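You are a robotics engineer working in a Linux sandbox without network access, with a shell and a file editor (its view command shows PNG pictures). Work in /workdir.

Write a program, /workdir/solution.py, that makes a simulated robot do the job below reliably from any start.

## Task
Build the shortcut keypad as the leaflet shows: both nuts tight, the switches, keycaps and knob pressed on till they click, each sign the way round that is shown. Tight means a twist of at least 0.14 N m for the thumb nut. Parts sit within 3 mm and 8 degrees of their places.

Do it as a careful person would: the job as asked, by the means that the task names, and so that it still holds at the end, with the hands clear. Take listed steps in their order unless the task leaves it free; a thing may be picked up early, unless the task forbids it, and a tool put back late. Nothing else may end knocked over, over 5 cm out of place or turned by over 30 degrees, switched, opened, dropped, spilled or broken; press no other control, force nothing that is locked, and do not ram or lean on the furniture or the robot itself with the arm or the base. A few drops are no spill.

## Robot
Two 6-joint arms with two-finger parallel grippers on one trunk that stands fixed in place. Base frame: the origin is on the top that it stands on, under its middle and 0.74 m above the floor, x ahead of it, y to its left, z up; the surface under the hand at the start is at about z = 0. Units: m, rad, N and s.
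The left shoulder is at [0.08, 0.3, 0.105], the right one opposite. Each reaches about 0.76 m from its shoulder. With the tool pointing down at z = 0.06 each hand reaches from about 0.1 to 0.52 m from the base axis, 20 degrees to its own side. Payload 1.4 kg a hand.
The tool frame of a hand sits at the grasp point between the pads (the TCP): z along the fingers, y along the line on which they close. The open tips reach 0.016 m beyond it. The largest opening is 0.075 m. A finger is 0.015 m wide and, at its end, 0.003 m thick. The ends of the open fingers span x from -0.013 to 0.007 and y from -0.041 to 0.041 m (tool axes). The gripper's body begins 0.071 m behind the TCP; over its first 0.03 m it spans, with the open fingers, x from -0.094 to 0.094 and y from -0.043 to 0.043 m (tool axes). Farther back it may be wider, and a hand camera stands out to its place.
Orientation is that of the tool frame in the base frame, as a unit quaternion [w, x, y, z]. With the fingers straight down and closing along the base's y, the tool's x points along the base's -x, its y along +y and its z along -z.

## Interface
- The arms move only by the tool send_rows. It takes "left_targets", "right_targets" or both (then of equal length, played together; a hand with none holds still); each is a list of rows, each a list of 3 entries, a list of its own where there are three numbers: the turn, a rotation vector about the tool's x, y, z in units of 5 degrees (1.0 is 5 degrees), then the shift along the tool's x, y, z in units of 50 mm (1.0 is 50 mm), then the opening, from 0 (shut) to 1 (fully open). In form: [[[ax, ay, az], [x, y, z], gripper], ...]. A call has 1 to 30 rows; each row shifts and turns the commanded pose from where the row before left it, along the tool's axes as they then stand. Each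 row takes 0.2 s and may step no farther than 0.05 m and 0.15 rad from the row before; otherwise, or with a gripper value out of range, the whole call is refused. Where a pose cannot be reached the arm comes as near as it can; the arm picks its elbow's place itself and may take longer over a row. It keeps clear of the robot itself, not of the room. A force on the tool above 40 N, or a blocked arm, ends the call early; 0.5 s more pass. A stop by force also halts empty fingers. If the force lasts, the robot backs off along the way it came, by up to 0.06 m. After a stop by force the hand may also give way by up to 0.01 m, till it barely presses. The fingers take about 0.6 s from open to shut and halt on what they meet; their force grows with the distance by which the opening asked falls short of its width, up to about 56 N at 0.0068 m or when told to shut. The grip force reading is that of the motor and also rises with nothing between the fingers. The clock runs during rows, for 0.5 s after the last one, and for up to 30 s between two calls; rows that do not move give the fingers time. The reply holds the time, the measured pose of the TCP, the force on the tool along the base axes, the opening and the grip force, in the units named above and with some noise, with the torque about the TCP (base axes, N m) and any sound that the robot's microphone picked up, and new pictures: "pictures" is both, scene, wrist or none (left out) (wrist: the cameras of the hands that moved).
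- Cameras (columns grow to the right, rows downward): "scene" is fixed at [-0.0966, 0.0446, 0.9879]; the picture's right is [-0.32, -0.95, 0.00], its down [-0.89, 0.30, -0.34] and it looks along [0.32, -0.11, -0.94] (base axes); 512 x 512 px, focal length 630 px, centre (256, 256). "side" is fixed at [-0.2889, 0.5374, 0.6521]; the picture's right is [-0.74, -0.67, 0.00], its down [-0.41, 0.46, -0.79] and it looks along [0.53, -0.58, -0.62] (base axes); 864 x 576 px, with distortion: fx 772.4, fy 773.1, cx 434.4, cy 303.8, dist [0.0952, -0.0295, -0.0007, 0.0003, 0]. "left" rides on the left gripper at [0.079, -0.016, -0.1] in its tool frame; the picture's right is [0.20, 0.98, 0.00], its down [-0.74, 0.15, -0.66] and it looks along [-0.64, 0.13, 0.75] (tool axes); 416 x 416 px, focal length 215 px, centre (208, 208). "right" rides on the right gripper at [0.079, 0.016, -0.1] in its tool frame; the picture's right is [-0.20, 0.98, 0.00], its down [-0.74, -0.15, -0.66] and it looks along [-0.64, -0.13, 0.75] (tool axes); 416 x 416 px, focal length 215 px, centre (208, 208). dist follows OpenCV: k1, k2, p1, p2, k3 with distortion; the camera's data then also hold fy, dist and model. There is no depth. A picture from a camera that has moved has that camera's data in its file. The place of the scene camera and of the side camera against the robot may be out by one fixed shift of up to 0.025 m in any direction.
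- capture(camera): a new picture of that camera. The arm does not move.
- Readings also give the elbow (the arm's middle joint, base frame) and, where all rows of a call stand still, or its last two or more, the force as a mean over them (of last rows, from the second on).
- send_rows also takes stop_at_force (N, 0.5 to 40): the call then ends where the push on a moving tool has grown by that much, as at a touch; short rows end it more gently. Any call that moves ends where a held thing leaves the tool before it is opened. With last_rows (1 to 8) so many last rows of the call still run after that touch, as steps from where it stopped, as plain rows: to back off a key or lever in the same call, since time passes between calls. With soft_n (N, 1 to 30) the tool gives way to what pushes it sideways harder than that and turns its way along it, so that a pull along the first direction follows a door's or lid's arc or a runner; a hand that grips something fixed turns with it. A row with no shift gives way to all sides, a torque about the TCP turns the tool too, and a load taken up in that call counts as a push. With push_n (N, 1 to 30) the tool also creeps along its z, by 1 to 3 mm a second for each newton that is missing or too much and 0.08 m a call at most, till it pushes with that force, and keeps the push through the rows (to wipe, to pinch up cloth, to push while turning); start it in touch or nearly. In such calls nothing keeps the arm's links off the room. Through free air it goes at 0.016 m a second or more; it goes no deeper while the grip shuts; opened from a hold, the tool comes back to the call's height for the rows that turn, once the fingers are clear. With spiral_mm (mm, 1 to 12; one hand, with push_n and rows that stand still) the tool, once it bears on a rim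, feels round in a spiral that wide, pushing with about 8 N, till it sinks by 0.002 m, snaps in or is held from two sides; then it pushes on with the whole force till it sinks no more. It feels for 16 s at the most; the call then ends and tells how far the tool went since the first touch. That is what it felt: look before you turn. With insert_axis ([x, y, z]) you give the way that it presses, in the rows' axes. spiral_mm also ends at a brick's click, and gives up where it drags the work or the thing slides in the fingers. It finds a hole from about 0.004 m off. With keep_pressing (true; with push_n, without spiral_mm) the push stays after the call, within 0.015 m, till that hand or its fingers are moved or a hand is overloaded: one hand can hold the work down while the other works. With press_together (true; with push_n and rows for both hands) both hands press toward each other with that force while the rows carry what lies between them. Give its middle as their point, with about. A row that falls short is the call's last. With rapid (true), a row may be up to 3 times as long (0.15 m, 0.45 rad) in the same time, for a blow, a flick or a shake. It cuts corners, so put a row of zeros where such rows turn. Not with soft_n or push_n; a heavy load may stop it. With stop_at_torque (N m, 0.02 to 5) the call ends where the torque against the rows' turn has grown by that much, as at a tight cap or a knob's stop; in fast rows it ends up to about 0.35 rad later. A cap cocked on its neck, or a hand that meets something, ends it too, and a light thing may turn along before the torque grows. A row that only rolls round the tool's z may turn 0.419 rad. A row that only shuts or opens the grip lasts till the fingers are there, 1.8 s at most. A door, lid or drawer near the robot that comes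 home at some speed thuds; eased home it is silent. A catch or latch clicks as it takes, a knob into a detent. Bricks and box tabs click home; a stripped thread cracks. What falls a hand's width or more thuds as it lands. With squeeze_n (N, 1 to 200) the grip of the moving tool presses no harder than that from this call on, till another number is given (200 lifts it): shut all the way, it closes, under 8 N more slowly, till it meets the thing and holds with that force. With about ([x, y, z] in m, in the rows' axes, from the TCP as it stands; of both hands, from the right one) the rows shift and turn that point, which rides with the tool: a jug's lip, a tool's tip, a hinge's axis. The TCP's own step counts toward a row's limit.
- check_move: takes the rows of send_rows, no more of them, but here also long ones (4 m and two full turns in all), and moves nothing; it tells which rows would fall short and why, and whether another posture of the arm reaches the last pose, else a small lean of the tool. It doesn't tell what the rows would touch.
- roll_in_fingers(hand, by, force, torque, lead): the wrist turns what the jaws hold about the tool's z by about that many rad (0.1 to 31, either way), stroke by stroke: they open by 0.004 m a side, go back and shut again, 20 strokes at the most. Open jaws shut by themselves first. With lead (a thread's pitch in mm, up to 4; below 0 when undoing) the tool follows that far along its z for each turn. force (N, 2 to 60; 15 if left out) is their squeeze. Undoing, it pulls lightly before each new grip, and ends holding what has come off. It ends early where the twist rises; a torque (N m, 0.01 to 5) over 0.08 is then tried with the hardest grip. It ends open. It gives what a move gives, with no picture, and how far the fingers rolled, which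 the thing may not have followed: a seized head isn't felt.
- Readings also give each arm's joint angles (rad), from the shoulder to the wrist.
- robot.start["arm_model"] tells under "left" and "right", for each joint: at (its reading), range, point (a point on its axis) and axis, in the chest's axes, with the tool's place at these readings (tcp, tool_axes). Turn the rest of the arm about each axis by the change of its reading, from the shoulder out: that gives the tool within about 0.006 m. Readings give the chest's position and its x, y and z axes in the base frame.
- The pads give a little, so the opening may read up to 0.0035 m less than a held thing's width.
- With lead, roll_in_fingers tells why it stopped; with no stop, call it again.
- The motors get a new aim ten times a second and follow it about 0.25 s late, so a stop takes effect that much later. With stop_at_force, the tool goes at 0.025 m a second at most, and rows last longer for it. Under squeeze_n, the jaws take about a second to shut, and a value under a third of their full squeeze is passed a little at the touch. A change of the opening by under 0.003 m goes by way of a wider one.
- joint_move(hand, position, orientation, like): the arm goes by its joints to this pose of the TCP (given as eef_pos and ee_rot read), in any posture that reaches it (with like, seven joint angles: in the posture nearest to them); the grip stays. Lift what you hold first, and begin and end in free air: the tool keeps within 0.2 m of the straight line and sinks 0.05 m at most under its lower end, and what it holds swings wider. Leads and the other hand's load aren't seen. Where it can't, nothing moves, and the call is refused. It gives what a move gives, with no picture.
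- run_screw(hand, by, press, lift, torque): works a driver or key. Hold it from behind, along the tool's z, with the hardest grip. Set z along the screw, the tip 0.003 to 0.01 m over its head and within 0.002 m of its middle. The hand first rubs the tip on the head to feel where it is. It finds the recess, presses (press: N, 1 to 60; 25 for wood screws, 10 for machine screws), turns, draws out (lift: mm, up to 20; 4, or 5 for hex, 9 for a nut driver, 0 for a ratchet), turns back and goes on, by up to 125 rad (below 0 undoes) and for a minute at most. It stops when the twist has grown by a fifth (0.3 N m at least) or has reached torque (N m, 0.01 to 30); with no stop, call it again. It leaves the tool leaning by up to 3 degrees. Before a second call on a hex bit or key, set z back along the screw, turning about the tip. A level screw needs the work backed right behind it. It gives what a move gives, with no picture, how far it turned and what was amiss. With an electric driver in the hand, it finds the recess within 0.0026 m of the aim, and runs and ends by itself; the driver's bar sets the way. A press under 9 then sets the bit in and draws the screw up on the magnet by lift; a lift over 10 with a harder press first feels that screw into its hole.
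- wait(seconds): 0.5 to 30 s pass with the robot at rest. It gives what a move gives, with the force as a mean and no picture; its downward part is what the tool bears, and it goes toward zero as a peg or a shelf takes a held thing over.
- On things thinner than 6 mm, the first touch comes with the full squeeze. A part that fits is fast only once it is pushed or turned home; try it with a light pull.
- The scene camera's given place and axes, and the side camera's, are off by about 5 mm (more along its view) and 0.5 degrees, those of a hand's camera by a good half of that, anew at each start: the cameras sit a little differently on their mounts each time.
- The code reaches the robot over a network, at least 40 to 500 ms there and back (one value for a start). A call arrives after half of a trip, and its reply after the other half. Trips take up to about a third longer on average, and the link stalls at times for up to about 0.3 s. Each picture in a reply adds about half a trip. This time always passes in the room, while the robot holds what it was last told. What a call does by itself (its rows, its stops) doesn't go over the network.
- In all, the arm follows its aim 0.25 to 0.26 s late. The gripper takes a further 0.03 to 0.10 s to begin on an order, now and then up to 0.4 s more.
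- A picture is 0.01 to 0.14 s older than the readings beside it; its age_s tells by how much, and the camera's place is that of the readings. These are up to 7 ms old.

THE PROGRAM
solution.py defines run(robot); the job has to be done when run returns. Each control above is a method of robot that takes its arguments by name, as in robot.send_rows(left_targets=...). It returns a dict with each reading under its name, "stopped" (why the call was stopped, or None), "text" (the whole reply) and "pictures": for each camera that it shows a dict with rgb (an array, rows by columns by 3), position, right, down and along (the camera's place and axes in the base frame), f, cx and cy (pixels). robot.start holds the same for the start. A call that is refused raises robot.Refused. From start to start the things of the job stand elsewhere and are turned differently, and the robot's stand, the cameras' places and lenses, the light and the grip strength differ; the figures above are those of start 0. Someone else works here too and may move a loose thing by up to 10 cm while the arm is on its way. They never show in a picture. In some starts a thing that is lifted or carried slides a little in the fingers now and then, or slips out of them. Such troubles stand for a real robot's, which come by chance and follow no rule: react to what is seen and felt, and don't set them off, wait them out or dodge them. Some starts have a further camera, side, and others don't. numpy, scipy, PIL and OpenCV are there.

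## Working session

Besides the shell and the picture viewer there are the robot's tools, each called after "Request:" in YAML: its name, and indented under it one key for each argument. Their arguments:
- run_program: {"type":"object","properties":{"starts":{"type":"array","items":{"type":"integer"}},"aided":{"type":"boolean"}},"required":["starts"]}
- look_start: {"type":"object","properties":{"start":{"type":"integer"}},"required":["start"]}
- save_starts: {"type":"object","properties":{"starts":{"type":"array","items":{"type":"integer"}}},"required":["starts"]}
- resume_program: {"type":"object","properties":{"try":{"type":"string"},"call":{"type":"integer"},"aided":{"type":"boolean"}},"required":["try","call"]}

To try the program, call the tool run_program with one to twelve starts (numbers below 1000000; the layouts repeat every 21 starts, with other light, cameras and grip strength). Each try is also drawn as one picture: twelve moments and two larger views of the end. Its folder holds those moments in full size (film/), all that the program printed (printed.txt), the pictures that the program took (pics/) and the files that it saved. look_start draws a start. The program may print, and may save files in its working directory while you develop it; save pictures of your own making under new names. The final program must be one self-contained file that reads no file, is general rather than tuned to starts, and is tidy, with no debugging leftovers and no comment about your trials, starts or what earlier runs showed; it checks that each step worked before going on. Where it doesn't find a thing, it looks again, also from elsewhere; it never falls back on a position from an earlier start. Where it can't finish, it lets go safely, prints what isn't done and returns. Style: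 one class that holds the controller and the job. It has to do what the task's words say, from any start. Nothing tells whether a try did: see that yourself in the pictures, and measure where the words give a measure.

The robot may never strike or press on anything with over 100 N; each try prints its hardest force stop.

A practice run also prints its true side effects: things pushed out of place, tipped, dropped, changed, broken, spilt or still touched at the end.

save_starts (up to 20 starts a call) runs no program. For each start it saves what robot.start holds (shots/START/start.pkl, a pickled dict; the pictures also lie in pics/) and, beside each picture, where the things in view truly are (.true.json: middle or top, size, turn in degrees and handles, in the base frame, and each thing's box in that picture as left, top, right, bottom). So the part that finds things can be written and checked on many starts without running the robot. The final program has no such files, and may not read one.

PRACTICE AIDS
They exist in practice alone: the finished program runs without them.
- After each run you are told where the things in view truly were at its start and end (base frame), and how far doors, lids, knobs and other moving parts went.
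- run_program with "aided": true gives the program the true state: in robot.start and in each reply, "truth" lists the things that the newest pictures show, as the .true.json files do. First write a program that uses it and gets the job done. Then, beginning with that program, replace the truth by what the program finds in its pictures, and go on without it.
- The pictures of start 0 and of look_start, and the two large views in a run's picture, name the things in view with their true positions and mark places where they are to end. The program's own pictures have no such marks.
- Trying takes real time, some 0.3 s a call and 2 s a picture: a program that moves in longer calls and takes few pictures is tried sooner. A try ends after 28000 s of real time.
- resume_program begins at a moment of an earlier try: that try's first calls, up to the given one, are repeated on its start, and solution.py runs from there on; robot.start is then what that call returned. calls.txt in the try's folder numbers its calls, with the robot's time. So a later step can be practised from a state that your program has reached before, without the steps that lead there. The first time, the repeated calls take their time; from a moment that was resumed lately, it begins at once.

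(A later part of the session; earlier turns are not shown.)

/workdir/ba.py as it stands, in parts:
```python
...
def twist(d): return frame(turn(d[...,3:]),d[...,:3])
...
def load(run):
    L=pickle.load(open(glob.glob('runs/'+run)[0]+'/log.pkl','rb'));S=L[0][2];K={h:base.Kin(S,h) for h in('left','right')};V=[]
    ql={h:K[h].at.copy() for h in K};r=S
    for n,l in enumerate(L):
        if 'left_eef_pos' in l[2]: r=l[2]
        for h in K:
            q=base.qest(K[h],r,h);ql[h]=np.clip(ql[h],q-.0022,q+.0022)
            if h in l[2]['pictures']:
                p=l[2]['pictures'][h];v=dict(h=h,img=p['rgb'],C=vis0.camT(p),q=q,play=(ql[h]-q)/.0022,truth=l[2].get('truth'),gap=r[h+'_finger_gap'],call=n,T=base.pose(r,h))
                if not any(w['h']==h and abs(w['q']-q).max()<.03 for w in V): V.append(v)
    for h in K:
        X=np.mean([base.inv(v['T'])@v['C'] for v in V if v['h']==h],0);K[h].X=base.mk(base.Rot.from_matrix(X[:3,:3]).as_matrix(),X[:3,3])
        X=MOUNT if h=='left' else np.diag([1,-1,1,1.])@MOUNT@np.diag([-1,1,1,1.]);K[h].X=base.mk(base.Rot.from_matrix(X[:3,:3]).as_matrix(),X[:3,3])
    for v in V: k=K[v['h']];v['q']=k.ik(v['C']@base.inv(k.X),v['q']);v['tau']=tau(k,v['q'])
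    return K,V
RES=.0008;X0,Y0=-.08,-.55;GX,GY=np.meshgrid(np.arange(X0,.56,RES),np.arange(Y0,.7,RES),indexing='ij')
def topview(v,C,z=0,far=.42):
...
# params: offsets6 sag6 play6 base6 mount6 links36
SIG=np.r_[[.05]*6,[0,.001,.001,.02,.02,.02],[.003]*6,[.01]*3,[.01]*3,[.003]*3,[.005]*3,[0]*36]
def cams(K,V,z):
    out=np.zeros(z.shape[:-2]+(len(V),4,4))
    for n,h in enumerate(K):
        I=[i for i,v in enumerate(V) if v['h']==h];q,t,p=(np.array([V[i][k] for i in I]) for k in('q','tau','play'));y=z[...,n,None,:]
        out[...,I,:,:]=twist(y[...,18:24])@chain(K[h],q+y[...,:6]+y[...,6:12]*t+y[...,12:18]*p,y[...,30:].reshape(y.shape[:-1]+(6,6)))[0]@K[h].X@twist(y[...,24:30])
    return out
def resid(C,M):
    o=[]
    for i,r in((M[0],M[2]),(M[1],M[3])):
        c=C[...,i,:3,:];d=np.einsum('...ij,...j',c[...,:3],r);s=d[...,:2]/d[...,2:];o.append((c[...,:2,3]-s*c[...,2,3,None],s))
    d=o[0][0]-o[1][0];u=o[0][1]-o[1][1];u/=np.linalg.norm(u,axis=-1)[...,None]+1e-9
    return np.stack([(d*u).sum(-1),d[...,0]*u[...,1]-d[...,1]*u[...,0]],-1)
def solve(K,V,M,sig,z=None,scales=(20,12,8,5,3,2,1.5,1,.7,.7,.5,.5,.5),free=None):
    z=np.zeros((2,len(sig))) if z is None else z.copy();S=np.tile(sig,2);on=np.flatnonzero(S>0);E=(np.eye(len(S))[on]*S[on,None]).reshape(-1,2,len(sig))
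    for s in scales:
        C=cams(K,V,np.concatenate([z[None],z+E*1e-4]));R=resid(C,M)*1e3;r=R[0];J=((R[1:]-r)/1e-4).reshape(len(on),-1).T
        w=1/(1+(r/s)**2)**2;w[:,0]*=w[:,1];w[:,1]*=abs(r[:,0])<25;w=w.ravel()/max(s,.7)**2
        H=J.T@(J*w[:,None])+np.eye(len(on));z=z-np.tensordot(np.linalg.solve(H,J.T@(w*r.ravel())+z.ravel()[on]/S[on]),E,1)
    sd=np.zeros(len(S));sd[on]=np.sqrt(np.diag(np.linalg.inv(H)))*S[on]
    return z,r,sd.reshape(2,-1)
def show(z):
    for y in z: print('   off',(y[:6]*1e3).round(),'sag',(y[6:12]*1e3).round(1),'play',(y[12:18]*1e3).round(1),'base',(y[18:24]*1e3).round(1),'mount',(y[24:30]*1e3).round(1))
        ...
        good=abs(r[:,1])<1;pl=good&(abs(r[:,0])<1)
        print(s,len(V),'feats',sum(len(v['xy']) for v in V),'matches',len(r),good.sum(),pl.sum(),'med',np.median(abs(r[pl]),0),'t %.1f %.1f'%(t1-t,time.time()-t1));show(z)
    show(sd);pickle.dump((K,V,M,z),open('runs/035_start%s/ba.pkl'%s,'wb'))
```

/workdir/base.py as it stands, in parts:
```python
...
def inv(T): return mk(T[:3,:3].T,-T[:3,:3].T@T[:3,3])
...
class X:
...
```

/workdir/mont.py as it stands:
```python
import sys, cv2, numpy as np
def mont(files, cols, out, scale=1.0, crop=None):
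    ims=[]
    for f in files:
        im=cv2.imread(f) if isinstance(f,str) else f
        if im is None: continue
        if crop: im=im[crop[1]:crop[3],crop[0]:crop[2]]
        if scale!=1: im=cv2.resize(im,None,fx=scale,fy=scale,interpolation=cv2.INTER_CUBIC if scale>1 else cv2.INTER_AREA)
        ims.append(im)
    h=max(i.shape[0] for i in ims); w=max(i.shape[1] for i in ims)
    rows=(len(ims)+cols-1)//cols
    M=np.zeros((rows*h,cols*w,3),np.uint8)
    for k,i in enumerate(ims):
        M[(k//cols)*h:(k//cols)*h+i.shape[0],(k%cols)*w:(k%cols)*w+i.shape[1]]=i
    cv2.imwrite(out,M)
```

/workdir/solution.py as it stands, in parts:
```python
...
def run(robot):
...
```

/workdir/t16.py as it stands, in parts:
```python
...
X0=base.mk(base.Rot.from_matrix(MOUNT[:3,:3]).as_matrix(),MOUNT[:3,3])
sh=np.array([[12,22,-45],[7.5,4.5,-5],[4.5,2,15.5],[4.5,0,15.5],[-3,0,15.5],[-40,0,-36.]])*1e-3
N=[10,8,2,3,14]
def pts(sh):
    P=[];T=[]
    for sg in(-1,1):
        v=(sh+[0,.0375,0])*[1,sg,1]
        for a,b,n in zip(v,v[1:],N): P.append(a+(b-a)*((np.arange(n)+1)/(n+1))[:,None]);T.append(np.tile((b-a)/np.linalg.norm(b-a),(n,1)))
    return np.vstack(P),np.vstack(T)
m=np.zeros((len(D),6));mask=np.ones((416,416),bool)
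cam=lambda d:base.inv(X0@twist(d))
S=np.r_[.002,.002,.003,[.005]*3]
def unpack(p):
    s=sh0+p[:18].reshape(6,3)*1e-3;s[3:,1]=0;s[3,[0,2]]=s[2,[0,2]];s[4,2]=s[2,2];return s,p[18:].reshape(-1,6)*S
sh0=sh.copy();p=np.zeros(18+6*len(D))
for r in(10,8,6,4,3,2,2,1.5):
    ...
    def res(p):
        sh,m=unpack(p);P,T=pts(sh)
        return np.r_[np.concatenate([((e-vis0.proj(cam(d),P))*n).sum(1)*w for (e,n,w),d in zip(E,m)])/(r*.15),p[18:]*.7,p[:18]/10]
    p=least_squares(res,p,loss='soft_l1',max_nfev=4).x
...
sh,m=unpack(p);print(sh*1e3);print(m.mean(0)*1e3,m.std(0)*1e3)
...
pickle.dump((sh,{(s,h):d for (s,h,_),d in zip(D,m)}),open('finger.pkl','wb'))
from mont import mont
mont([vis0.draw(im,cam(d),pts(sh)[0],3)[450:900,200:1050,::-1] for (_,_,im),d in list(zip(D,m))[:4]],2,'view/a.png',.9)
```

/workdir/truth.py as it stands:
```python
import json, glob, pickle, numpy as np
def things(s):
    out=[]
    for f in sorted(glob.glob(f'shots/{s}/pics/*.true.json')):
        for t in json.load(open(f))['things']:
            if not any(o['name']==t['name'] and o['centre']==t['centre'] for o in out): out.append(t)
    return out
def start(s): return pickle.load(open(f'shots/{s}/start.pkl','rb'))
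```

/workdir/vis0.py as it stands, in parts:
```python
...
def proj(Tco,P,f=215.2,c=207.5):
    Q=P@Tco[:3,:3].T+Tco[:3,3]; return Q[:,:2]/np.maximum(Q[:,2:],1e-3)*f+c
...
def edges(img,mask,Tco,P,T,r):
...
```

View /workdir/view/a.png

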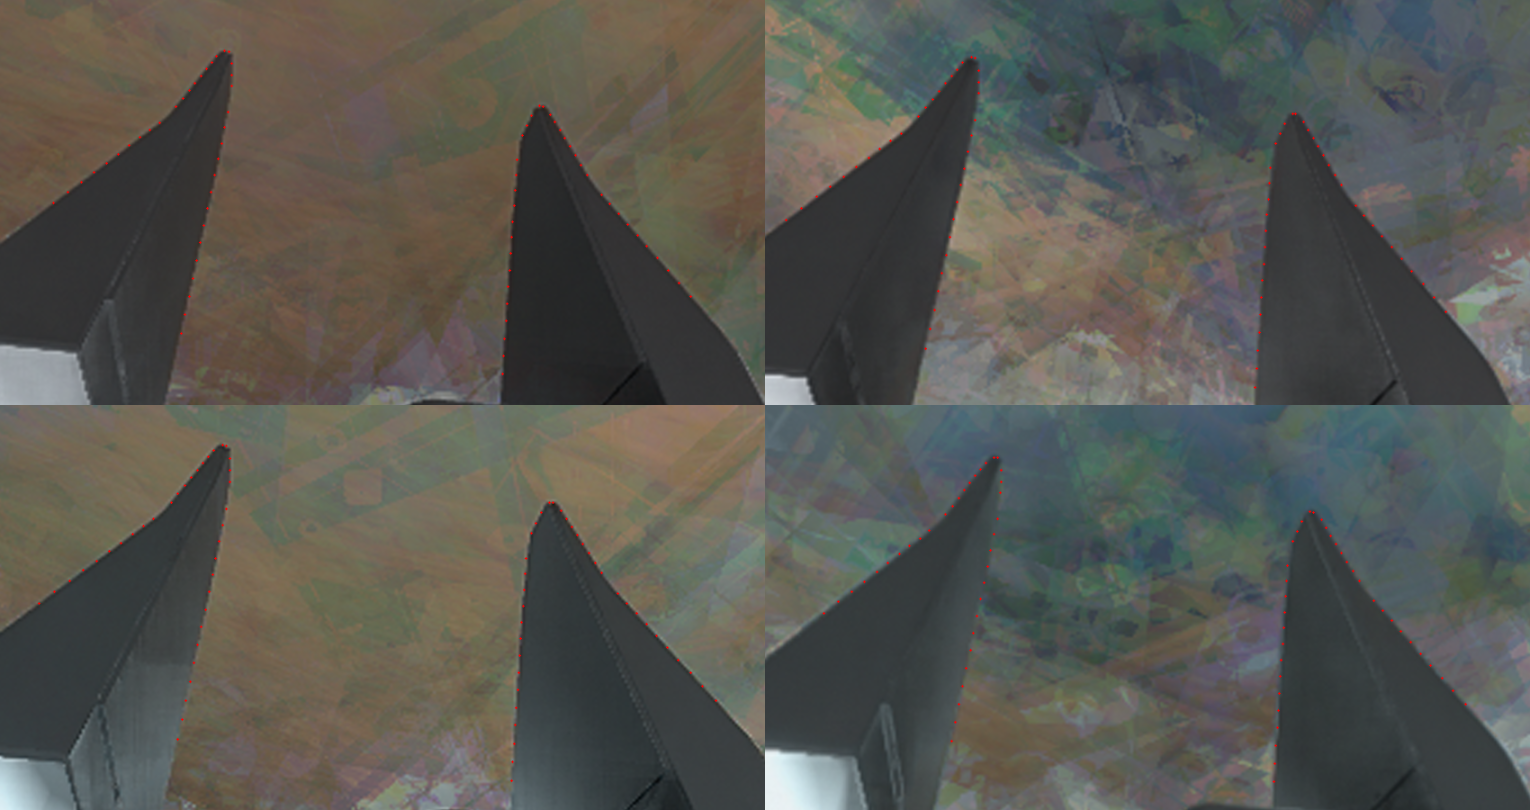

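```bash
cd /workdir; python3 - <<'EOF'
s=open('t16.py').read()
s=s.replace("sh=np.array([[12,22,-45],[7.5,4.5,-5],[4.5,2,15.5],[4.5,0,15.5],[-3,0,15.5],[-40,0,-36.]])*1e-3","sh=np.array([[[12.5,13.7,-47.4],[8.9,4.75,-16.7],[4.3,2.6,15.6],[4.3,0,15.6],[-8.8,0,15.6],[-43,0,-35.3]]]*2)*1e-3")
s=s.replace("v=(sh+[0,.0375,0])*[1,sg,1]","v=(sh[(sg+1)//2]+[0,.0375,0])*[1,sg,1]")
s=s.replace("s=sh0+p[:18].reshape(6,3)*1e-3;s[3:,1]=0;s[3,[0,2]]=s[2,[0,2]];s[4,2]=s[2,2];return s,p[18:].reshape(-1,6)*S","s=sh0+p[:36].reshape(2,6,3)*1e-3;s[:,3,[0,2]]=s[:,2,[0,2]];m=p[36:].reshape(-1,6)*S;return s,m-m.mean(0)")
s=s.replace("np.zeros(18+6*len(D))","np.zeros(36+6*len(D))").replace("p[18:]*.7,p[:18]/10","p[36:],p[:36]/1.5").replace("S=np.r_[.002,.002,.003,[.005]*3]","S=np.r_[.0015,.0015,.0033,[.004]*3]")
s=s.replace("from mont import mont","""M=[]
for s in range(40):
  for h in('left','right'):
    im=start(s)['pictures'][h]['rgb'].astype(np.float32);im=im if h=='left' else np.ascontiguousarray(im[:,::-1]);P,T=pts(sh);d=np.zeros(6)
    for r in(8,6,4,3,2,2,1.5):
        e,n,w=vis0.edges(im,mask,cam(d),P,T,r);d=S*least_squares(lambda y:np.r_[((e-vis0.proj(cam(y*S),P))*n).sum(1)*w/(r*.15),y],d/S,loss='soft_l1',max_nfev=4).x
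    M.append(d)
print(np.mean(M,0)*1e3,np.median(M,0)*1e3,np.std(M,0)*1e3)
from mont import mont""")
open('t16.py','w').write(s)
EOF
time python3 t16.py
```

```text
10 0.35403436294041274
8 0.12756660999357755
6 0.08223017434518595
4 0.07167800784996871
3 0.06929162273293112
2 0.06446827251277297
2 0.06319828225916255
1.5 0.06272962923507662
[[[ 12.2   15.68 -47.07]
  [  8.82   5.97 -16.62]
  [  4.33   2.87  15.82]
  [  4.33   0.09  15.82]
  [ -9.23  -0.33  12.16]
  [-41.85   0.61 -35.98]]

 [[ 11.94  13.59 -47.5 ]
  [  8.58   4.76 -15.84]
  [  4.91   3.05  15.35]
  [  4.91   0.31  15.35]
  [ -8.14   0.64  15.92]
  [-42.75  -0.28 -35.47]]]
[-0.  0.  0. -0.  0. -0.] [1.48 1.07 3.33 2.3  4.86 2.91]
42 left [ 0.15 -0.2  -3.98  1.89 -4.43 -1.22]
42 right [ 2.   -2.04 -1.27  3.84  7.21  2.22]
43 left [-1.15  0.61  1.4  -3.48 -2.63  1.26]
43 right [-0.55 -0.81 -3.46 -0.17 -8.47  1.77]
44 left [ 0.9  -0.37  2.83  0.67  1.31  1.32]
44 right [ 2.36  1.87  2.86 -3.42  3.4   1.31]
45 left [ 3.2  -0.    1.9   5.06 14.03 -4.36]
45 right [-0.12 -0.22  4.69 -2.2  -0.26  1.06]
46 left [ 1.14 -0.07 -0.05  5.02  0.84 -0.73]
46 right [-2.31 -0.02  0.62 -0.31 -6.2   1.73]
47 left [ 1.4   0.34 -0.71 -1.33  6.73  1.52]
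47 right [-1.33 -1.97  5.54  0.53 -7.35  1.72]
48 left [-0.8   0.85 -1.52  0.75 -2.68 -1.91]
48 right [ 1.99 -0.66  4.4  -1.33  0.17 -2.6 ]
49 left [-1.46  0.01 -5.36 -2.66  0.71  2.82]
49 right [ 0.14  0.25  2.82 -0.34  0.06 -6.77]
50 left [-0.08 -0.97 -0.8   1.7  -0.72  2.68]
50 right [ 0.17  1.05  0.42 -1.24  1.16 -3.72]
51 left [-0.75 -1.24  2.97 -0.47  0.11  3.67]
51 right [-1.72 -0.14 -4.43 -1.04  1.04  4.14]
52 left [-1.56  2.24 -6.92 -0.74 -1.11 -0.77]
52 right [-1.62  1.52 -1.98 -0.73 -2.91 -5.14]
[ 0.03  0.37  1.3  -0.86  1.65 -0.05] [ 0.05  0.43  1.33 -0.77  1.43  0.15] [1.34 1.41 3.69 4.21 3.51 2.94]
real	0m37.949s
user	0m40.057s
sys	0m0.478s
```

```bash
cd /workdir; python3 - <<'EOF'
s=open('ba.py').read()
s=s.replace("    for v in V: k=K[v['h']]","""    K['left'].s=K['right'].s=int(run.split('start')[1])
    for v in V: k=K[v['h']]""")
s=s.replace("    return K,V\n","""    F=pickle.load(open('finger.pkl','rb'))[1]
    for h in K:
        if (K[h].s,h) in F: K[h].X=K[h].X@twist((F[K[h].s,h]-[0,.0003,.00105,0,0,0])*(1 if h=='left' else np.array([-1,1,1,1,-1,-1])))
    return K,V
""")
s=s.replace("[0]@K[h].X@twist(y[...,24:30])","[0]@twist(y[...,24:30])@K[h].X").replace("[.003]*3,[.005]*3,[0]*36","[.0003]*3,[.003]*3,[0]*36")
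s=s.replace("RES=.0008","RES=.001").replace("    show(sd);pickle","    pickle").replace("time.time()-t1));show(z)","time.time()-t1))\n    show(z)")
open('ba.py','w').write(s)
EOF
export OMP_NUM_THREADS=1 OPENBLAS_NUM_THREADS=1; (python3 ba.py 42 43 44 45 46 47 > o1.txt &  python3 ba.py 48 49 50 51 52 > o2.txt; wait); cat o1.txt o2.txt
```

```text
42 30 feats 8086 matches 3816 2168 1153 med [0.39 0.32] t 13.4 1.7
42 30 feats 8056 matches 4048 2653 1445 med [0.38 0.31] t 27.5 0.7
   off [-29.   5.  24.   3.  10.  -5.] sag [ 0.   1.1  0.1 29.  51.  -0.1] play [1.9 1.4 0.  0.3 0.3 0.7] base [ 2.8  3.1 -4.9 15.3 -7.3  0.5] mount [ 0.2 -0.3 -0.1  0.1 -4.7  1.2]
   off [ 11. -17.  21. -78. -57.  38.] sag [ 0.   1.1  0.2 24.  31.6 -0.3] play [ 2.  -0.  -0.   1.  -0.1  0.9] base [ -2.8  -3.1  -8.6 -22.8   2.9  -0.6] mount [ 0.1  0.4  0.  -3.2 -0.6 -1.7]
43 30 feats 8966 matches 5146 3138 1754 med [0.36 0.26] t 12.5 2.1
43 30 feats 9002 matches 5701 3839 2319 med [0.35 0.27] t 26.0 1.0
   off [ -0.  12. -15. -84. -63. -21.] sag [ 0.   0.5 -0.2 22.9  5.8 -0.1] play [ 2.1 -0.8  0.1  1.2  1.1 -0.5] base [ -1.9  -2.8 -12.6  14.2 -18.3   0.5] mount [ 0.1 -0.5 -0.  -0.6 -1.8  2.1]
   off [-31. -17.  33. -43.   3. -13.] sag [ 0.   2.6 -0.4 33.8 69.3 -0.6] play [ 2.7 -0.5 -0.3  0.8 -0.2  0.1] base [  1.9   2.8  -6.4 -29.7  -3.3  -0.5] mount [ 0.3  0.3 -0.   5.2 -1.6 -1.4]
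44 30 feats 8987 matches 4196 2530 1403 med [0.37 0.27] t 10.1 1.6
44 30 feats 8865 matches 4605 3040 1574 med [0.36 0.26] t 22.3 0.8
   off [  3.  14.  26. -26.  19. -39.] sag [ 0.   0.7 -0.5 29.8 32.2  0.4] play [2.3 0.7 0.2 0.3 0.9 1. ] base [ -0.4  -0.7   4.6   2.8 -10.6  -0.1] mount [-0.1 -0.5 -0.1  2.5 -3.1  2.3]
   off [ -2.  11.  31. -39.  -3. -59.] sag [ 0.   0.4 -0.5 28.5 31.9 -0. ] play [ 2.4  0.3 -0.2  0.7  0.5  0.2] base [  0.4   0.7   0.3 -14.6  -7.2   0.1] mount [ 0.4  0.4 -0.  -4.3  1.  -2.1]
45 30 feats 9249 matches 5404 3366 2040 med [0.32 0.26] t 11.2 2.3
45 30 feats 9107 matches 5575 3929 2371 med [0.3  0.26] t 24.6 1.0
   off [ 2.  7. 11.  5. -1. 11.] sag [ 0.   0.3 -0.8 25.7 19.4 -0.4] play [ 2.  -0.4  0.1  0.6  1.6 -0. ] base [  0.4   2.2  -4.    3.1 -12.7  -0. ] mount [ 0.2 -0.2  0.   3.4 -0.7  1. ]
   off [  7.   6.  16. -19.   4.  28.] sag [ 0.   0.8 -0.6 26.6 40.3 -0. ] play [ 1.3  0.8  0.2  0.7 -0.   0.4] base [ -0.4  -2.2  -3.3 -11.4 -12.6   0. ] mount [ 0.3  0.3 -0.  -1.3 -0.7 -1.4]
46 30 feats 9799 matches 5515 3283 2025 med [0.39 0.3 ] t 12.2 2.1
46 30 feats 9720 matches 5752 3745 2209 med [0.37 0.29] t 26.0 1.0
   off [-11.  13.  26. -43. -36.  34.] sag [ 0.   1.2 -0.4 32.3 53.1 -0.6] play [1.5 0.8 0.5 0.2 1.  0.7] base [ -0.1   1.2   2.4   6.8 -14.8   0.5] mount [-0.1 -0.4 -0.1  0.2 -5.9  1.5]
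   off [-12.  -4.  14. -21.   3. -49.] sag [ 0.   0.9  0.3 27.8 40.  -0. ] play [ 2.4  0.9 -0.2  1.2  0.3  0.6] base [  0.1  -1.2  -7.  -20.2  -6.7  -0.5] mount [ 0.5  0.3 -0.1 -1.   2.5 -1.5]
47 30 feats 8523 matches 4306 2550 1046 med [0.41 0.26] t 9.5 1.6
47 30 feats 8344 matches 4125 2743 1149 med [0.41 0.26] t 20.3 0.7
   off [ -0.   1.  17. -19.   1.  34.] sag [ 0.   1.2 -0.3 25.  50.8  0.1] play [ 2.5 -0.  -0.1  1.2  0.2  0.1] base [-0.4 -0.3  6.9 -5.3 26.   0.1] mount [-0.1 -0.3 -0.1  0.1 -1.   1.4]
   off [ -6.  28.  25. -38. -19. -23.] sag [ 0.  -0.   0.2 30.6 43.  -0. ] play [2.6 1.8 0.2 0.6 0.8 1. ] base [ 0.4  0.3 11.7  5.1 19.1 -0.2] mount [ 0.1  0.  -0.2  1.7 -1.6 -0.3]
48 30 feats 8104 matches 3657 2223 1214 med [0.38 0.28] t 13.9 1.7
48 30 feats 7983 matches 3826 2622 1511 med [0.37 0.29] t 27.9 0.8
   off [-27.   8.  19.  20.  11. -28.] sag [ 0.   0.4  0.1 19.1 28.6 -0.3] play [2.4 0.1 0.4 0.6 0.7 0.5] base [  2.4  -5.9 -10.5  20.  -10.9   0. ] mount [-0.  -0.3 -0.1 -0.8  0.7  1.2]
   off [ 10.  -6.  27. -44.  24. -32.] sag [ 0.   1.5 -0.7 28.5 22.9  0. ] play [ 1.5  0.6 -0.2  0.3  0.3  1.5] base [ -2.4   5.9 -10.1 -32.6 -19.7  -0. ] mount [-0.2  0.2 -0.  -3.8 -2.8 -0.9]
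49 30 feats 7991 matches 3700 2191 1048 med [0.41 0.28] t 11.9 1.5
49 30 feats 7782 matches 3583 2483 1118 med [0.41 0.28] t 23.5 0.6
   off [  2. -18.  22.  13.  -8. -11.] sag [ 0.   0.5  0.1 22.1 42.9 -0.4] play [ 2.7  0.9  0.1  0.9 -0.1 -0. ] base [-0.3 -0.2 -5.8  9.9 21.  -0.1] mount [ 0.3 -0.3 -0.1 -0.5 -2.2  1.5]
   off [ -0.  13.  20.   7.  14. -11.] sag [ 0.   0.8  0.5 20.3 33.1  0.1] play [ 2.1  0.5 -0.2  0.4  0.4  0.3] base [  0.3   0.2  -7.6  12.  -15.3   0.1] mount [-0.   0.3 -0.2  0.7  1.1 -1.5]
50 31 feats 9422 matches 4944 3158 1718 med [0.37 0.26] t 11.1 1.5
50 31 feats 9217 matches 5267 3722 2056 med [0.36 0.27] t 23.3 0.8
   off [ -2.  -3.  25. -66. -21.  38.] sag [ 0.   1.3 -0.7 30.5 56.2 -0.4] play [2.1 0.2 0.1 0.3 0.6 0.7] base [-1.   0.2 -4.9 16.1 -6.4  0.4] mount [-0.  -0.3 -0.1  1.5 -4.   1.4]
   off [-17.  -2.  22. -31.   1.  33.] sag [ 0.   1.2 -0.5 27.1 35.3 -0. ] play [1.4 0.5 0.1 0.6 0.6 0.6] base [ 1.  -0.2 -7.  -2.5 -4.5 -0.4] mount [ 0.1  0.1 -0.  -2.6  2.5 -0.4]
51 29 feats 7558 matches 3205 1992 1183 med [0.39 0.26] t 9.6 1.1
51 29 feats 7354 matches 3245 2258 1228 med [0.39 0.28] t 21.6 0.6
   off [ -9.  11.  32.  23. -35. -82.] sag [ 0.   0.7 -0.1 25.1 42.7  0.1] play [ 2.4  1.6 -0.   0.3  0.1  1.8] base [  1.1   1.7  -2.   12.9 -14.9   0.1] mount [-0.1  0.1 -0.  -0.1 -1.9 -0. ]
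   off [  8.   8.  28.  -8. -19. -22.] sag [ 0.   0.6  0.4 22.7 20.6  0.3] play [ 1.8  1.3  0.3 -0.2  0.7 -0.1] base [-1.1 -1.7  7.6 14.9  8.9 -0.1] mount [ 0.1  0.3 -0.1 -0.1 -3.5 -1.6]
52 30 feats 9362 matches 4877 2856 1283 med [0.38 0.28] t 11.6 1.9
52 30 feats 9131 matches 5148 3420 1562 med [0.41 0.29] t 26.0 1.1
   off [-29.  -8.  22.   1. -20.  25.] sag [ 0.   2.   0.7 27.4 37.6 -0.2] play [1.7 0.9 0.2 1.2 0.2 0.1] base [ 3.2  0.3  0.9 17.1 11.4  0.3] mount [ 1.1 -0.5 -0.1 -0.2  1.4  2.3]
   off [ 18.   1.  25. -72.  20.  42.] sag [ 0.   1.2 -0.2 25.9 53.2 -0.2] play [ 1.2  0.   0.1  0.6 -0.5  1.2] base [ -3.2  -0.3   1.4 -23.9  -4.3  -0.3] mount [-0.3  0.4 -0.1  2.3 -0.  -1.6]
```

```bash
cd /workdir; python3 - <<'EOF'
s=open('ba.py').read()
s=s.replace("free=None):","plane=1):").replace("w[:,0]*=w[:,1];","w[:,0]*=w[:,1]*plane;").replace("w[:,1]*=abs(r[:,0])<25;","w[:,1]*=abs(r[:,0])<25;")
s=s.replace("def solve(","""def tri(C,M):
    o=[]
    for i,r in((M[0],M[2]),(M[1],M[3])):
        c=C[i,:3,:];d=np.einsum('...ij,...j',c[...,:3],r);s=d[...,:2]/d[...,2:];o.append((c[...,:2,3]-s*c[...,2,3,None],s))
    d=o[0][0]-o[1][0];u=o[0][1]-o[1][1];n=np.linalg.norm(u,axis=1);h=-(d*u).sum(1)/n**2
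    return np.c_[o[0][0]+o[0][1]*h[:,None],h],n
def solve(""")
open('ba.py','w').write(s)
EOF
cat > t17.py <<'EOF'
from ba import *
import sys
from mont import mont
ims=[]
for s in sys.argv[1:]:
    K,V,M,z=pickle.load(open('runs/035_start%s/ba.pkl'%s,'rb'))
    S=SIG.copy();S[18:24]=0;z[:,18:24]=0
    z,r,sd=solve(K,V,M,S,z,scales=[10,6,4,3,2,1,1,.5,.5,.5,.5],plane=0);w=1/(1+(r/.5)**2);print(s,w[:,1].sum());show(z)
    P,n=tri(cams(K,V,z),M);g=(abs(r[:,1])<.5)&(n>.3);im=np.full((500,750,3),40,np.uint8)
    cm=cv2.applyColorMap(np.arange(256,dtype=np.uint8)[None],cv2.COLORMAP_JET)[0]
    for p in P[g]: cv2.circle(im,(int(400-p[1]*700),int(430-p[0]*700)),2,cm[int(np.clip(128+p[2]*1e4,0,255))].tolist(),-1)
    for i in range(-12,13,2): cv2.putText(im,str(i),(360+i*25,490),0,.5,cm[128+i*10].tolist(),2)
    ims.append(im)
mont(ims,2,'view/a.png')
EOF
python3 t17.py 42 43 45 48
```

```text
42 1855.5267629472964
   off [-35.  -2.  25.   4.  11.  -4.] sag [ 0.   1.6  0.5 29.1 35.8 -0.3] play [1.8 1.7 0.1 0.2 0.7 0.8] base [0. 0. 0. 0. 0. 0.] mount [-0.3 -0.2 -0.1  0.5 -5.2  1.1]
   off [ 19. -10.  24. -73. -56.  37.] sag [ 0.   2.  -0.1 25.3 54.6 -0.3] play [2.1 0.  0.  0.8 0.  0.8] base [0. 0. 0. 0. 0. 0.] mount [-0.6  0.3 -0.  -2.1 -6.4 -1.2]
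43 2787.071704839726
   off [ 14.  20. -12. -95. -62. -21.] sag [ 0.  -0.1 -0.3 25.  11.1 -0. ] play [ 1.7 -0.   0.3  0.8  1.4 -0.4] base [0. 0. 0. 0. 0. 0.] mount [ 0.3 -0.3  0.   1.2  1.5  1.6]
   off [-33. -23.  28. -40.   4. -12.] sag [ 0.   2.5  0.1 32.1 62.3 -0.4] play [ 2.5 -0.3 -0.3  0.9 -0.6  0.3] base [0. 0. 0. 0. 0. 0.] mount [ 0.3  0.3 -0.2  4.8 -1.  -1.3]
45 2875.179941336085
   off [-5.  6. 16. -2. -2. 11.] sag [ 0.   0.5 -0.3 26.3 36.6 -0.2] play [ 2.   0.  -0.   0.7  0.3  0.3] base [0. 0. 0. 0. 0. 0.] mount [ 0.1 -0.3  0.   4.1  1.6  1.3]
   off [  8.   5.  10. -10.   4.  28.] sag [ 0.   1.1 -0.4 24.2 30.5 -0.2] play [1.7 1.1 0.2 0.7 0.6 0.1] base [0. 0. 0. 0. 0. 0.] mount [ 0.   0.3 -0.  -1.2 -2.5 -1.3]
48 1899.3354380762537
   off [-18.   9.  16.  24.  11. -28.] sag [ 0.   0.3 -0.1 18.4 24.2 -0.2] play [2.2 0.2 0.4 0.6 0.6 0.8] base [0. 0. 0. 0. 0. 0.] mount [-0.1 -0.2 -0.1 -0.7  0.   1. ]
   off [ 35.  -9.  20. -42.  24. -32.] sag [ 0.   1.3 -0.2 27.7 21.1  0.3] play [ 1.5  0.8 -0.3  0.7  0.3  1. ] base [0. 0. 0. 0. 0. 0.] mount [ 0.4  0.3  0.  -4.  -1.  -1.3]
```

View /workdir/view/a.png

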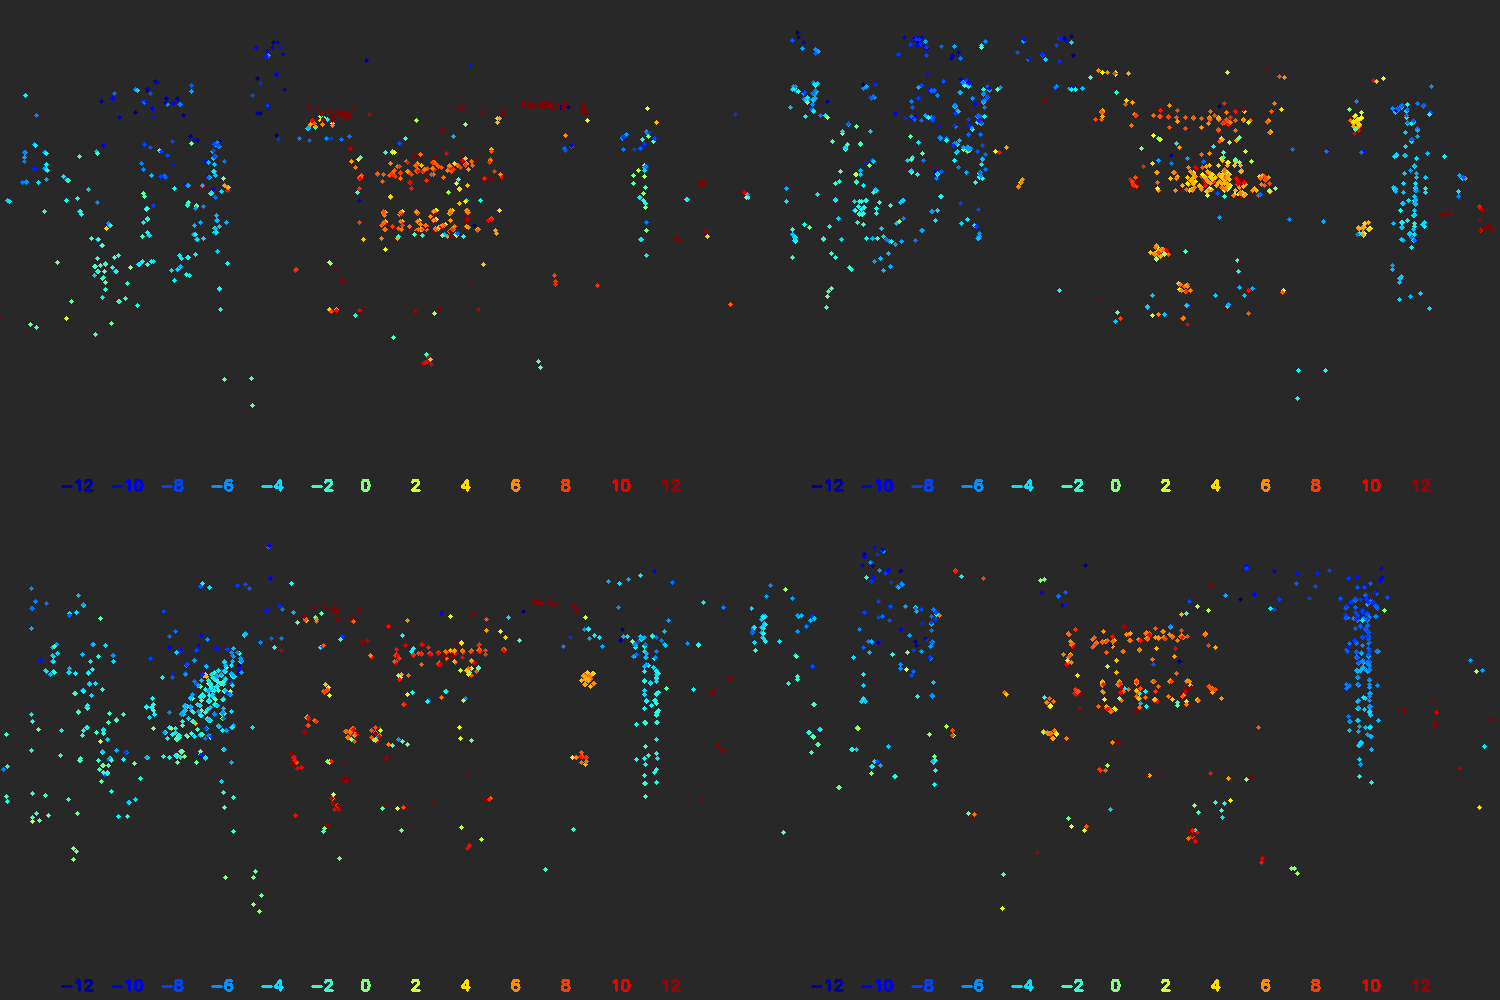

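```bash
cd /workdir; cat >> ba.py <<'EOF'
EOF
python3 - <<'EOF'
s=open('ba.py').read()
a=s.index('def solve(');b=s.index('def show(')
s=s[:a]+'''MEAN=np.zeros(66);MEAN[6:18]=[0,.001,0,.026,.035,0,.0021,.0005,0,.0007,.0006,.0007]
def solve(K,V,M,sig,z=None,scales=(20,12,8,5,3,2,1.5,1,.7,.7,.5,.5,.5),plane=1):
    z=np.tile(MEAN,(2,1)) if z is None else z.copy();S=np.tile(sig,2);on=np.flatnonzero(S>0);E=(np.eye(len(S))[on]*S[on,None]).reshape(-1,2,len(sig))
    for s in scales:
        C=cams(K,V,np.concatenate([z[None],z+E*1e-4]));R=resid(C,M)*1e3;r=R[0];J=((R[1:]-r)/1e-4).reshape(len(on),-1).T
        P,n=tri(C[0],M);w=1/(1+(r[:,1]/s)**2)**2*(abs(P[:,2]-.01)<.025+s*.005)
        _,ci=np.unique((P[:,:2]//.02).clip(-99,99)@[1000,1],return_inverse=True);dens=np.bincount(ci,w)[ci]
        w=w/(1+dens/15);wp=w*plane/(1+(r[:,0]/(s*np.where(r[:,0]>0,4,1)))**2)**2
        w=np.c_[wp,w].ravel()/max(s*.5,.5)**2
        H=J.T@(J*w[:,None])+np.eye(len(on));z=z-np.tensordot(np.linalg.solve(H,J.T@(w*r.ravel())+(z-MEAN).ravel()[on]/S[on]),E,1)
    sd=np.zeros(len(S));sd[on]=np.sqrt(np.diag(np.linalg.inv(H)))*S[on]
    return z,r,sd.reshape(2,-1)
'''+s[b:]
s=s.replace("SIG=np.r_[[.05]*6,[0,.001,.001,.02,.02,.02],[.003]*6,[.01]*3,[.01]*3,","SIG=np.r_[[.03]*6,[0,.002,.002,.005,.01,0],[.001]*6,[0]*6,")
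open('ba.py','w').write(s)
s=open('t17.py').read()
s=s.replace("S=SIG.copy();S[18:24]=0;z[:,18:24]=0","S=SIG.copy()").replace("z,r,sd=solve(K,V,M,S,z,scales=[10,6,4,3,2,1,1,.5,.5,.5,.5],plane=0);w=1/(1+(r/.5)**2);print(s,w[:,1].sum());show(z)","""z,r,sd=solve(K,V,M,S);w=1/(1+(r/.5)**2);print(s,w[:,1].sum(),w.prod(1).sum());show(z)
    S[18:24]=[.003]*3+[.005]*3;z2,r2,sd=solve(K,V,M,S,z,scales=[1,1,.7,.5,.5,.5,.5]);w=1/(1+(r2/.5)**2);print(s,w[:,1].sum(),w.prod(1).sum());show(z2)""")
open('t17.py','w').write(s)
EOF
python3 t17.py 42 43 47 48
```

```text
42 1774.6564043349276 441.7927066377247
   off [-28. -30.  23.  10.  14.  -2.] sag [ 0.   1.7  1.3 26.8 36.6  0. ] play [1.9 1.3 0.1 0.2 0.3 0.9] base [0. 0. 0. 0. 0. 0.] mount [-0.4  0.  -0.1  3.2 -6.4 -0.1]
   off [ 24. -37.  31. -64. -53.  40.] sag [ 0.   2.7 -1.4 26.1 50.5  0. ] play [ 2.2 -0.   0.1  0.8  0.3  0.3] base [0. 0. 0. 0. 0. 0.] mount [-0.8  0.2 -0.1 -3.3 -7.7 -0.5]
42 1813.5551337427128 462.43047413137424
   off [-24.  -9.  12.  10.  12.  -2.] sag [ 0.   1.1  1.9 26.2 34.1  0. ] play [ 2.   1.4 -0.   0.3  0.3  1.2] base [  0.9   2.9  -1.6  -2.4 -17.4   0.5] mount [ 0.1 -0.3 -0.1  0.6 -6.6  1.1]
   off [ 26. -27.  28. -69. -53.  40.] sag [ 0.   2.  -1.3 26.5 49.2  0. ] play [ 2.3 -0.  -0.   0.8  0.5  0.5] base [-0.9 -2.9  0.5  2.1 -7.1 -0.5] mount [-0.1  0.3  0.  -3.3 -6.1 -1. ]
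43 2669.839945902083 909.7521666703726
   off [ 17.  -1.  -7. -83. -61. -20.] sag [ 0.   0.5 -1.9 24.7 23.8  0. ] play [ 1.8 -0.5  0.3  1.1  1.5 -0.3] base [0. 0. 0. 0. 0. 0.] mount [-0.1 -0.2 -0.   0.7 -1.1  1.2]
   off [-28. -40.  16. -27.   7.  -9.] sag [ 0.   3.   1.3 27.8 46.7  0. ] play [ 2.5  0.  -0.2  0.9  0.4 -0.2] base [0. 0. 0. 0. 0. 0.] mount [-0.3  0.  -0.3  4.1 -4.3 -0.3]
43 2744.0510040747067 920.5021358955411
   off [ 11.   5.  -5. -85. -62. -20.] sag [ 0.   0.7 -2.  25.4 31.8  0. ] play [ 2.  -0.3  0.2  1.1  1.1 -0.5] base [ -0.6  -2.   -2.1  -1.1 -11.8  -0.1] mount [-0.1 -0.4  0.  -0.6 -1.1  1.9]
   off [-28. -29.  23. -36.   6. -10.] sag [ 0.   2.6  1.2 29.4 51.8  0. ] play [ 2.6 -0.1 -0.2  0.7  0.4 -0.2] base [ 0.6  2.   3.   2.2 -5.1  0.1] mount [-0.1  0.1 -0.2  4.4 -4.9 -0.5]
47 1875.2729130230323 414.6781462638712
   off [  6. -19.  21. -17.   2.  36.] sag [ 0.   1.3 -0.5 22.3 47.5  0. ] play [2.3 0.  0.1 1.1 0.5 0.7] base [0. 0. 0. 0. 0. 0.] mount [ 0.1 -0.7 -0.2 -2.1 -1.9  2.8]
   off [-11. -32.  25. -22. -21. -25.] sag [ 0.   2.2  1.2 28.4 45.9  0. ] play [ 2.1  0.3  0.   0.5 -0.5 -0.2] base [0. 0. 0. 0. 0. 0.] mount [-0.2  0.2 -0.2  3.9 -4.5 -1. ]
47 1966.6178037018062 494.88747760223157
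   off [  0.  -7.  19. -16.   2.  35.] sag [ 0.   1.5 -0.9 23.6 49.9  0. ] play [2.4 0.2 0.  1.1 0.4 0.1] base [ -0.2  -0.9  -2.4  -3.  -18.1   0. ] mount [ 0.  -0.5 -0.1 -0.1 -2.8  1.7]
   off [-11. -11.  24. -34. -21. -26.] sag [ 0.   1.4  2.1 28.3 48.1  0. ] play [ 2.5 -0.  -0.   0.6  0.  -0.2] base [  0.2   0.9   0.  -12.6 -17.5  -0. ] mount [ 0.1  0.1 -0.2  3.  -2.5 -0.9]
48 1821.2375051550982 618.5436313156799
   off [-10. -13.  22.  34.  14. -25.] sag [ 0.   0.8 -1.6 21.  29.6  0. ] play [2.5 0.2 0.4 0.6 0.9 0.9] base [0. 0. 0. 0. 0. 0.] mount [-0.4 -0.1 -0.  -0.6 -3.1  0.6]
   off [ 39. -48.  26. -37.  26. -32.] sag [ 0.   3.   0.1 29.7 26.6  0. ] play [ 1.6  0.6 -0.4  0.7  0.6  0.6] base [0. 0. 0. 0. 0. 0.] mount [ 0.   0.  -0.  -4.5 -3.6 -0.3]
48 1864.9878938582428 682.7183811739209
   off [-11.  -2.  23.  21.  12. -26.] sag [ 0.   1.  -0.2 22.5 27.9  0. ] play [2.6 0.4 0.3 0.4 0.6 1. ] base [  0.8  -0.9   1.8  -5.9 -16.   -0.5] mount [-0.6 -0.2  0.1 -1.  -1.6  1.3]
   off [ 36. -22.  20. -39.  26. -31.] sag [ 0.   1.9  0.3 29.4 21.8  0. ] play [ 1.6  0.5 -0.3  0.7  0.4  0.6] base [ -0.8   0.9   1.7   8.4 -13.8   0.5] mount [ 0.   0.1  0.1 -4.4 -2.5 -0.7]
```

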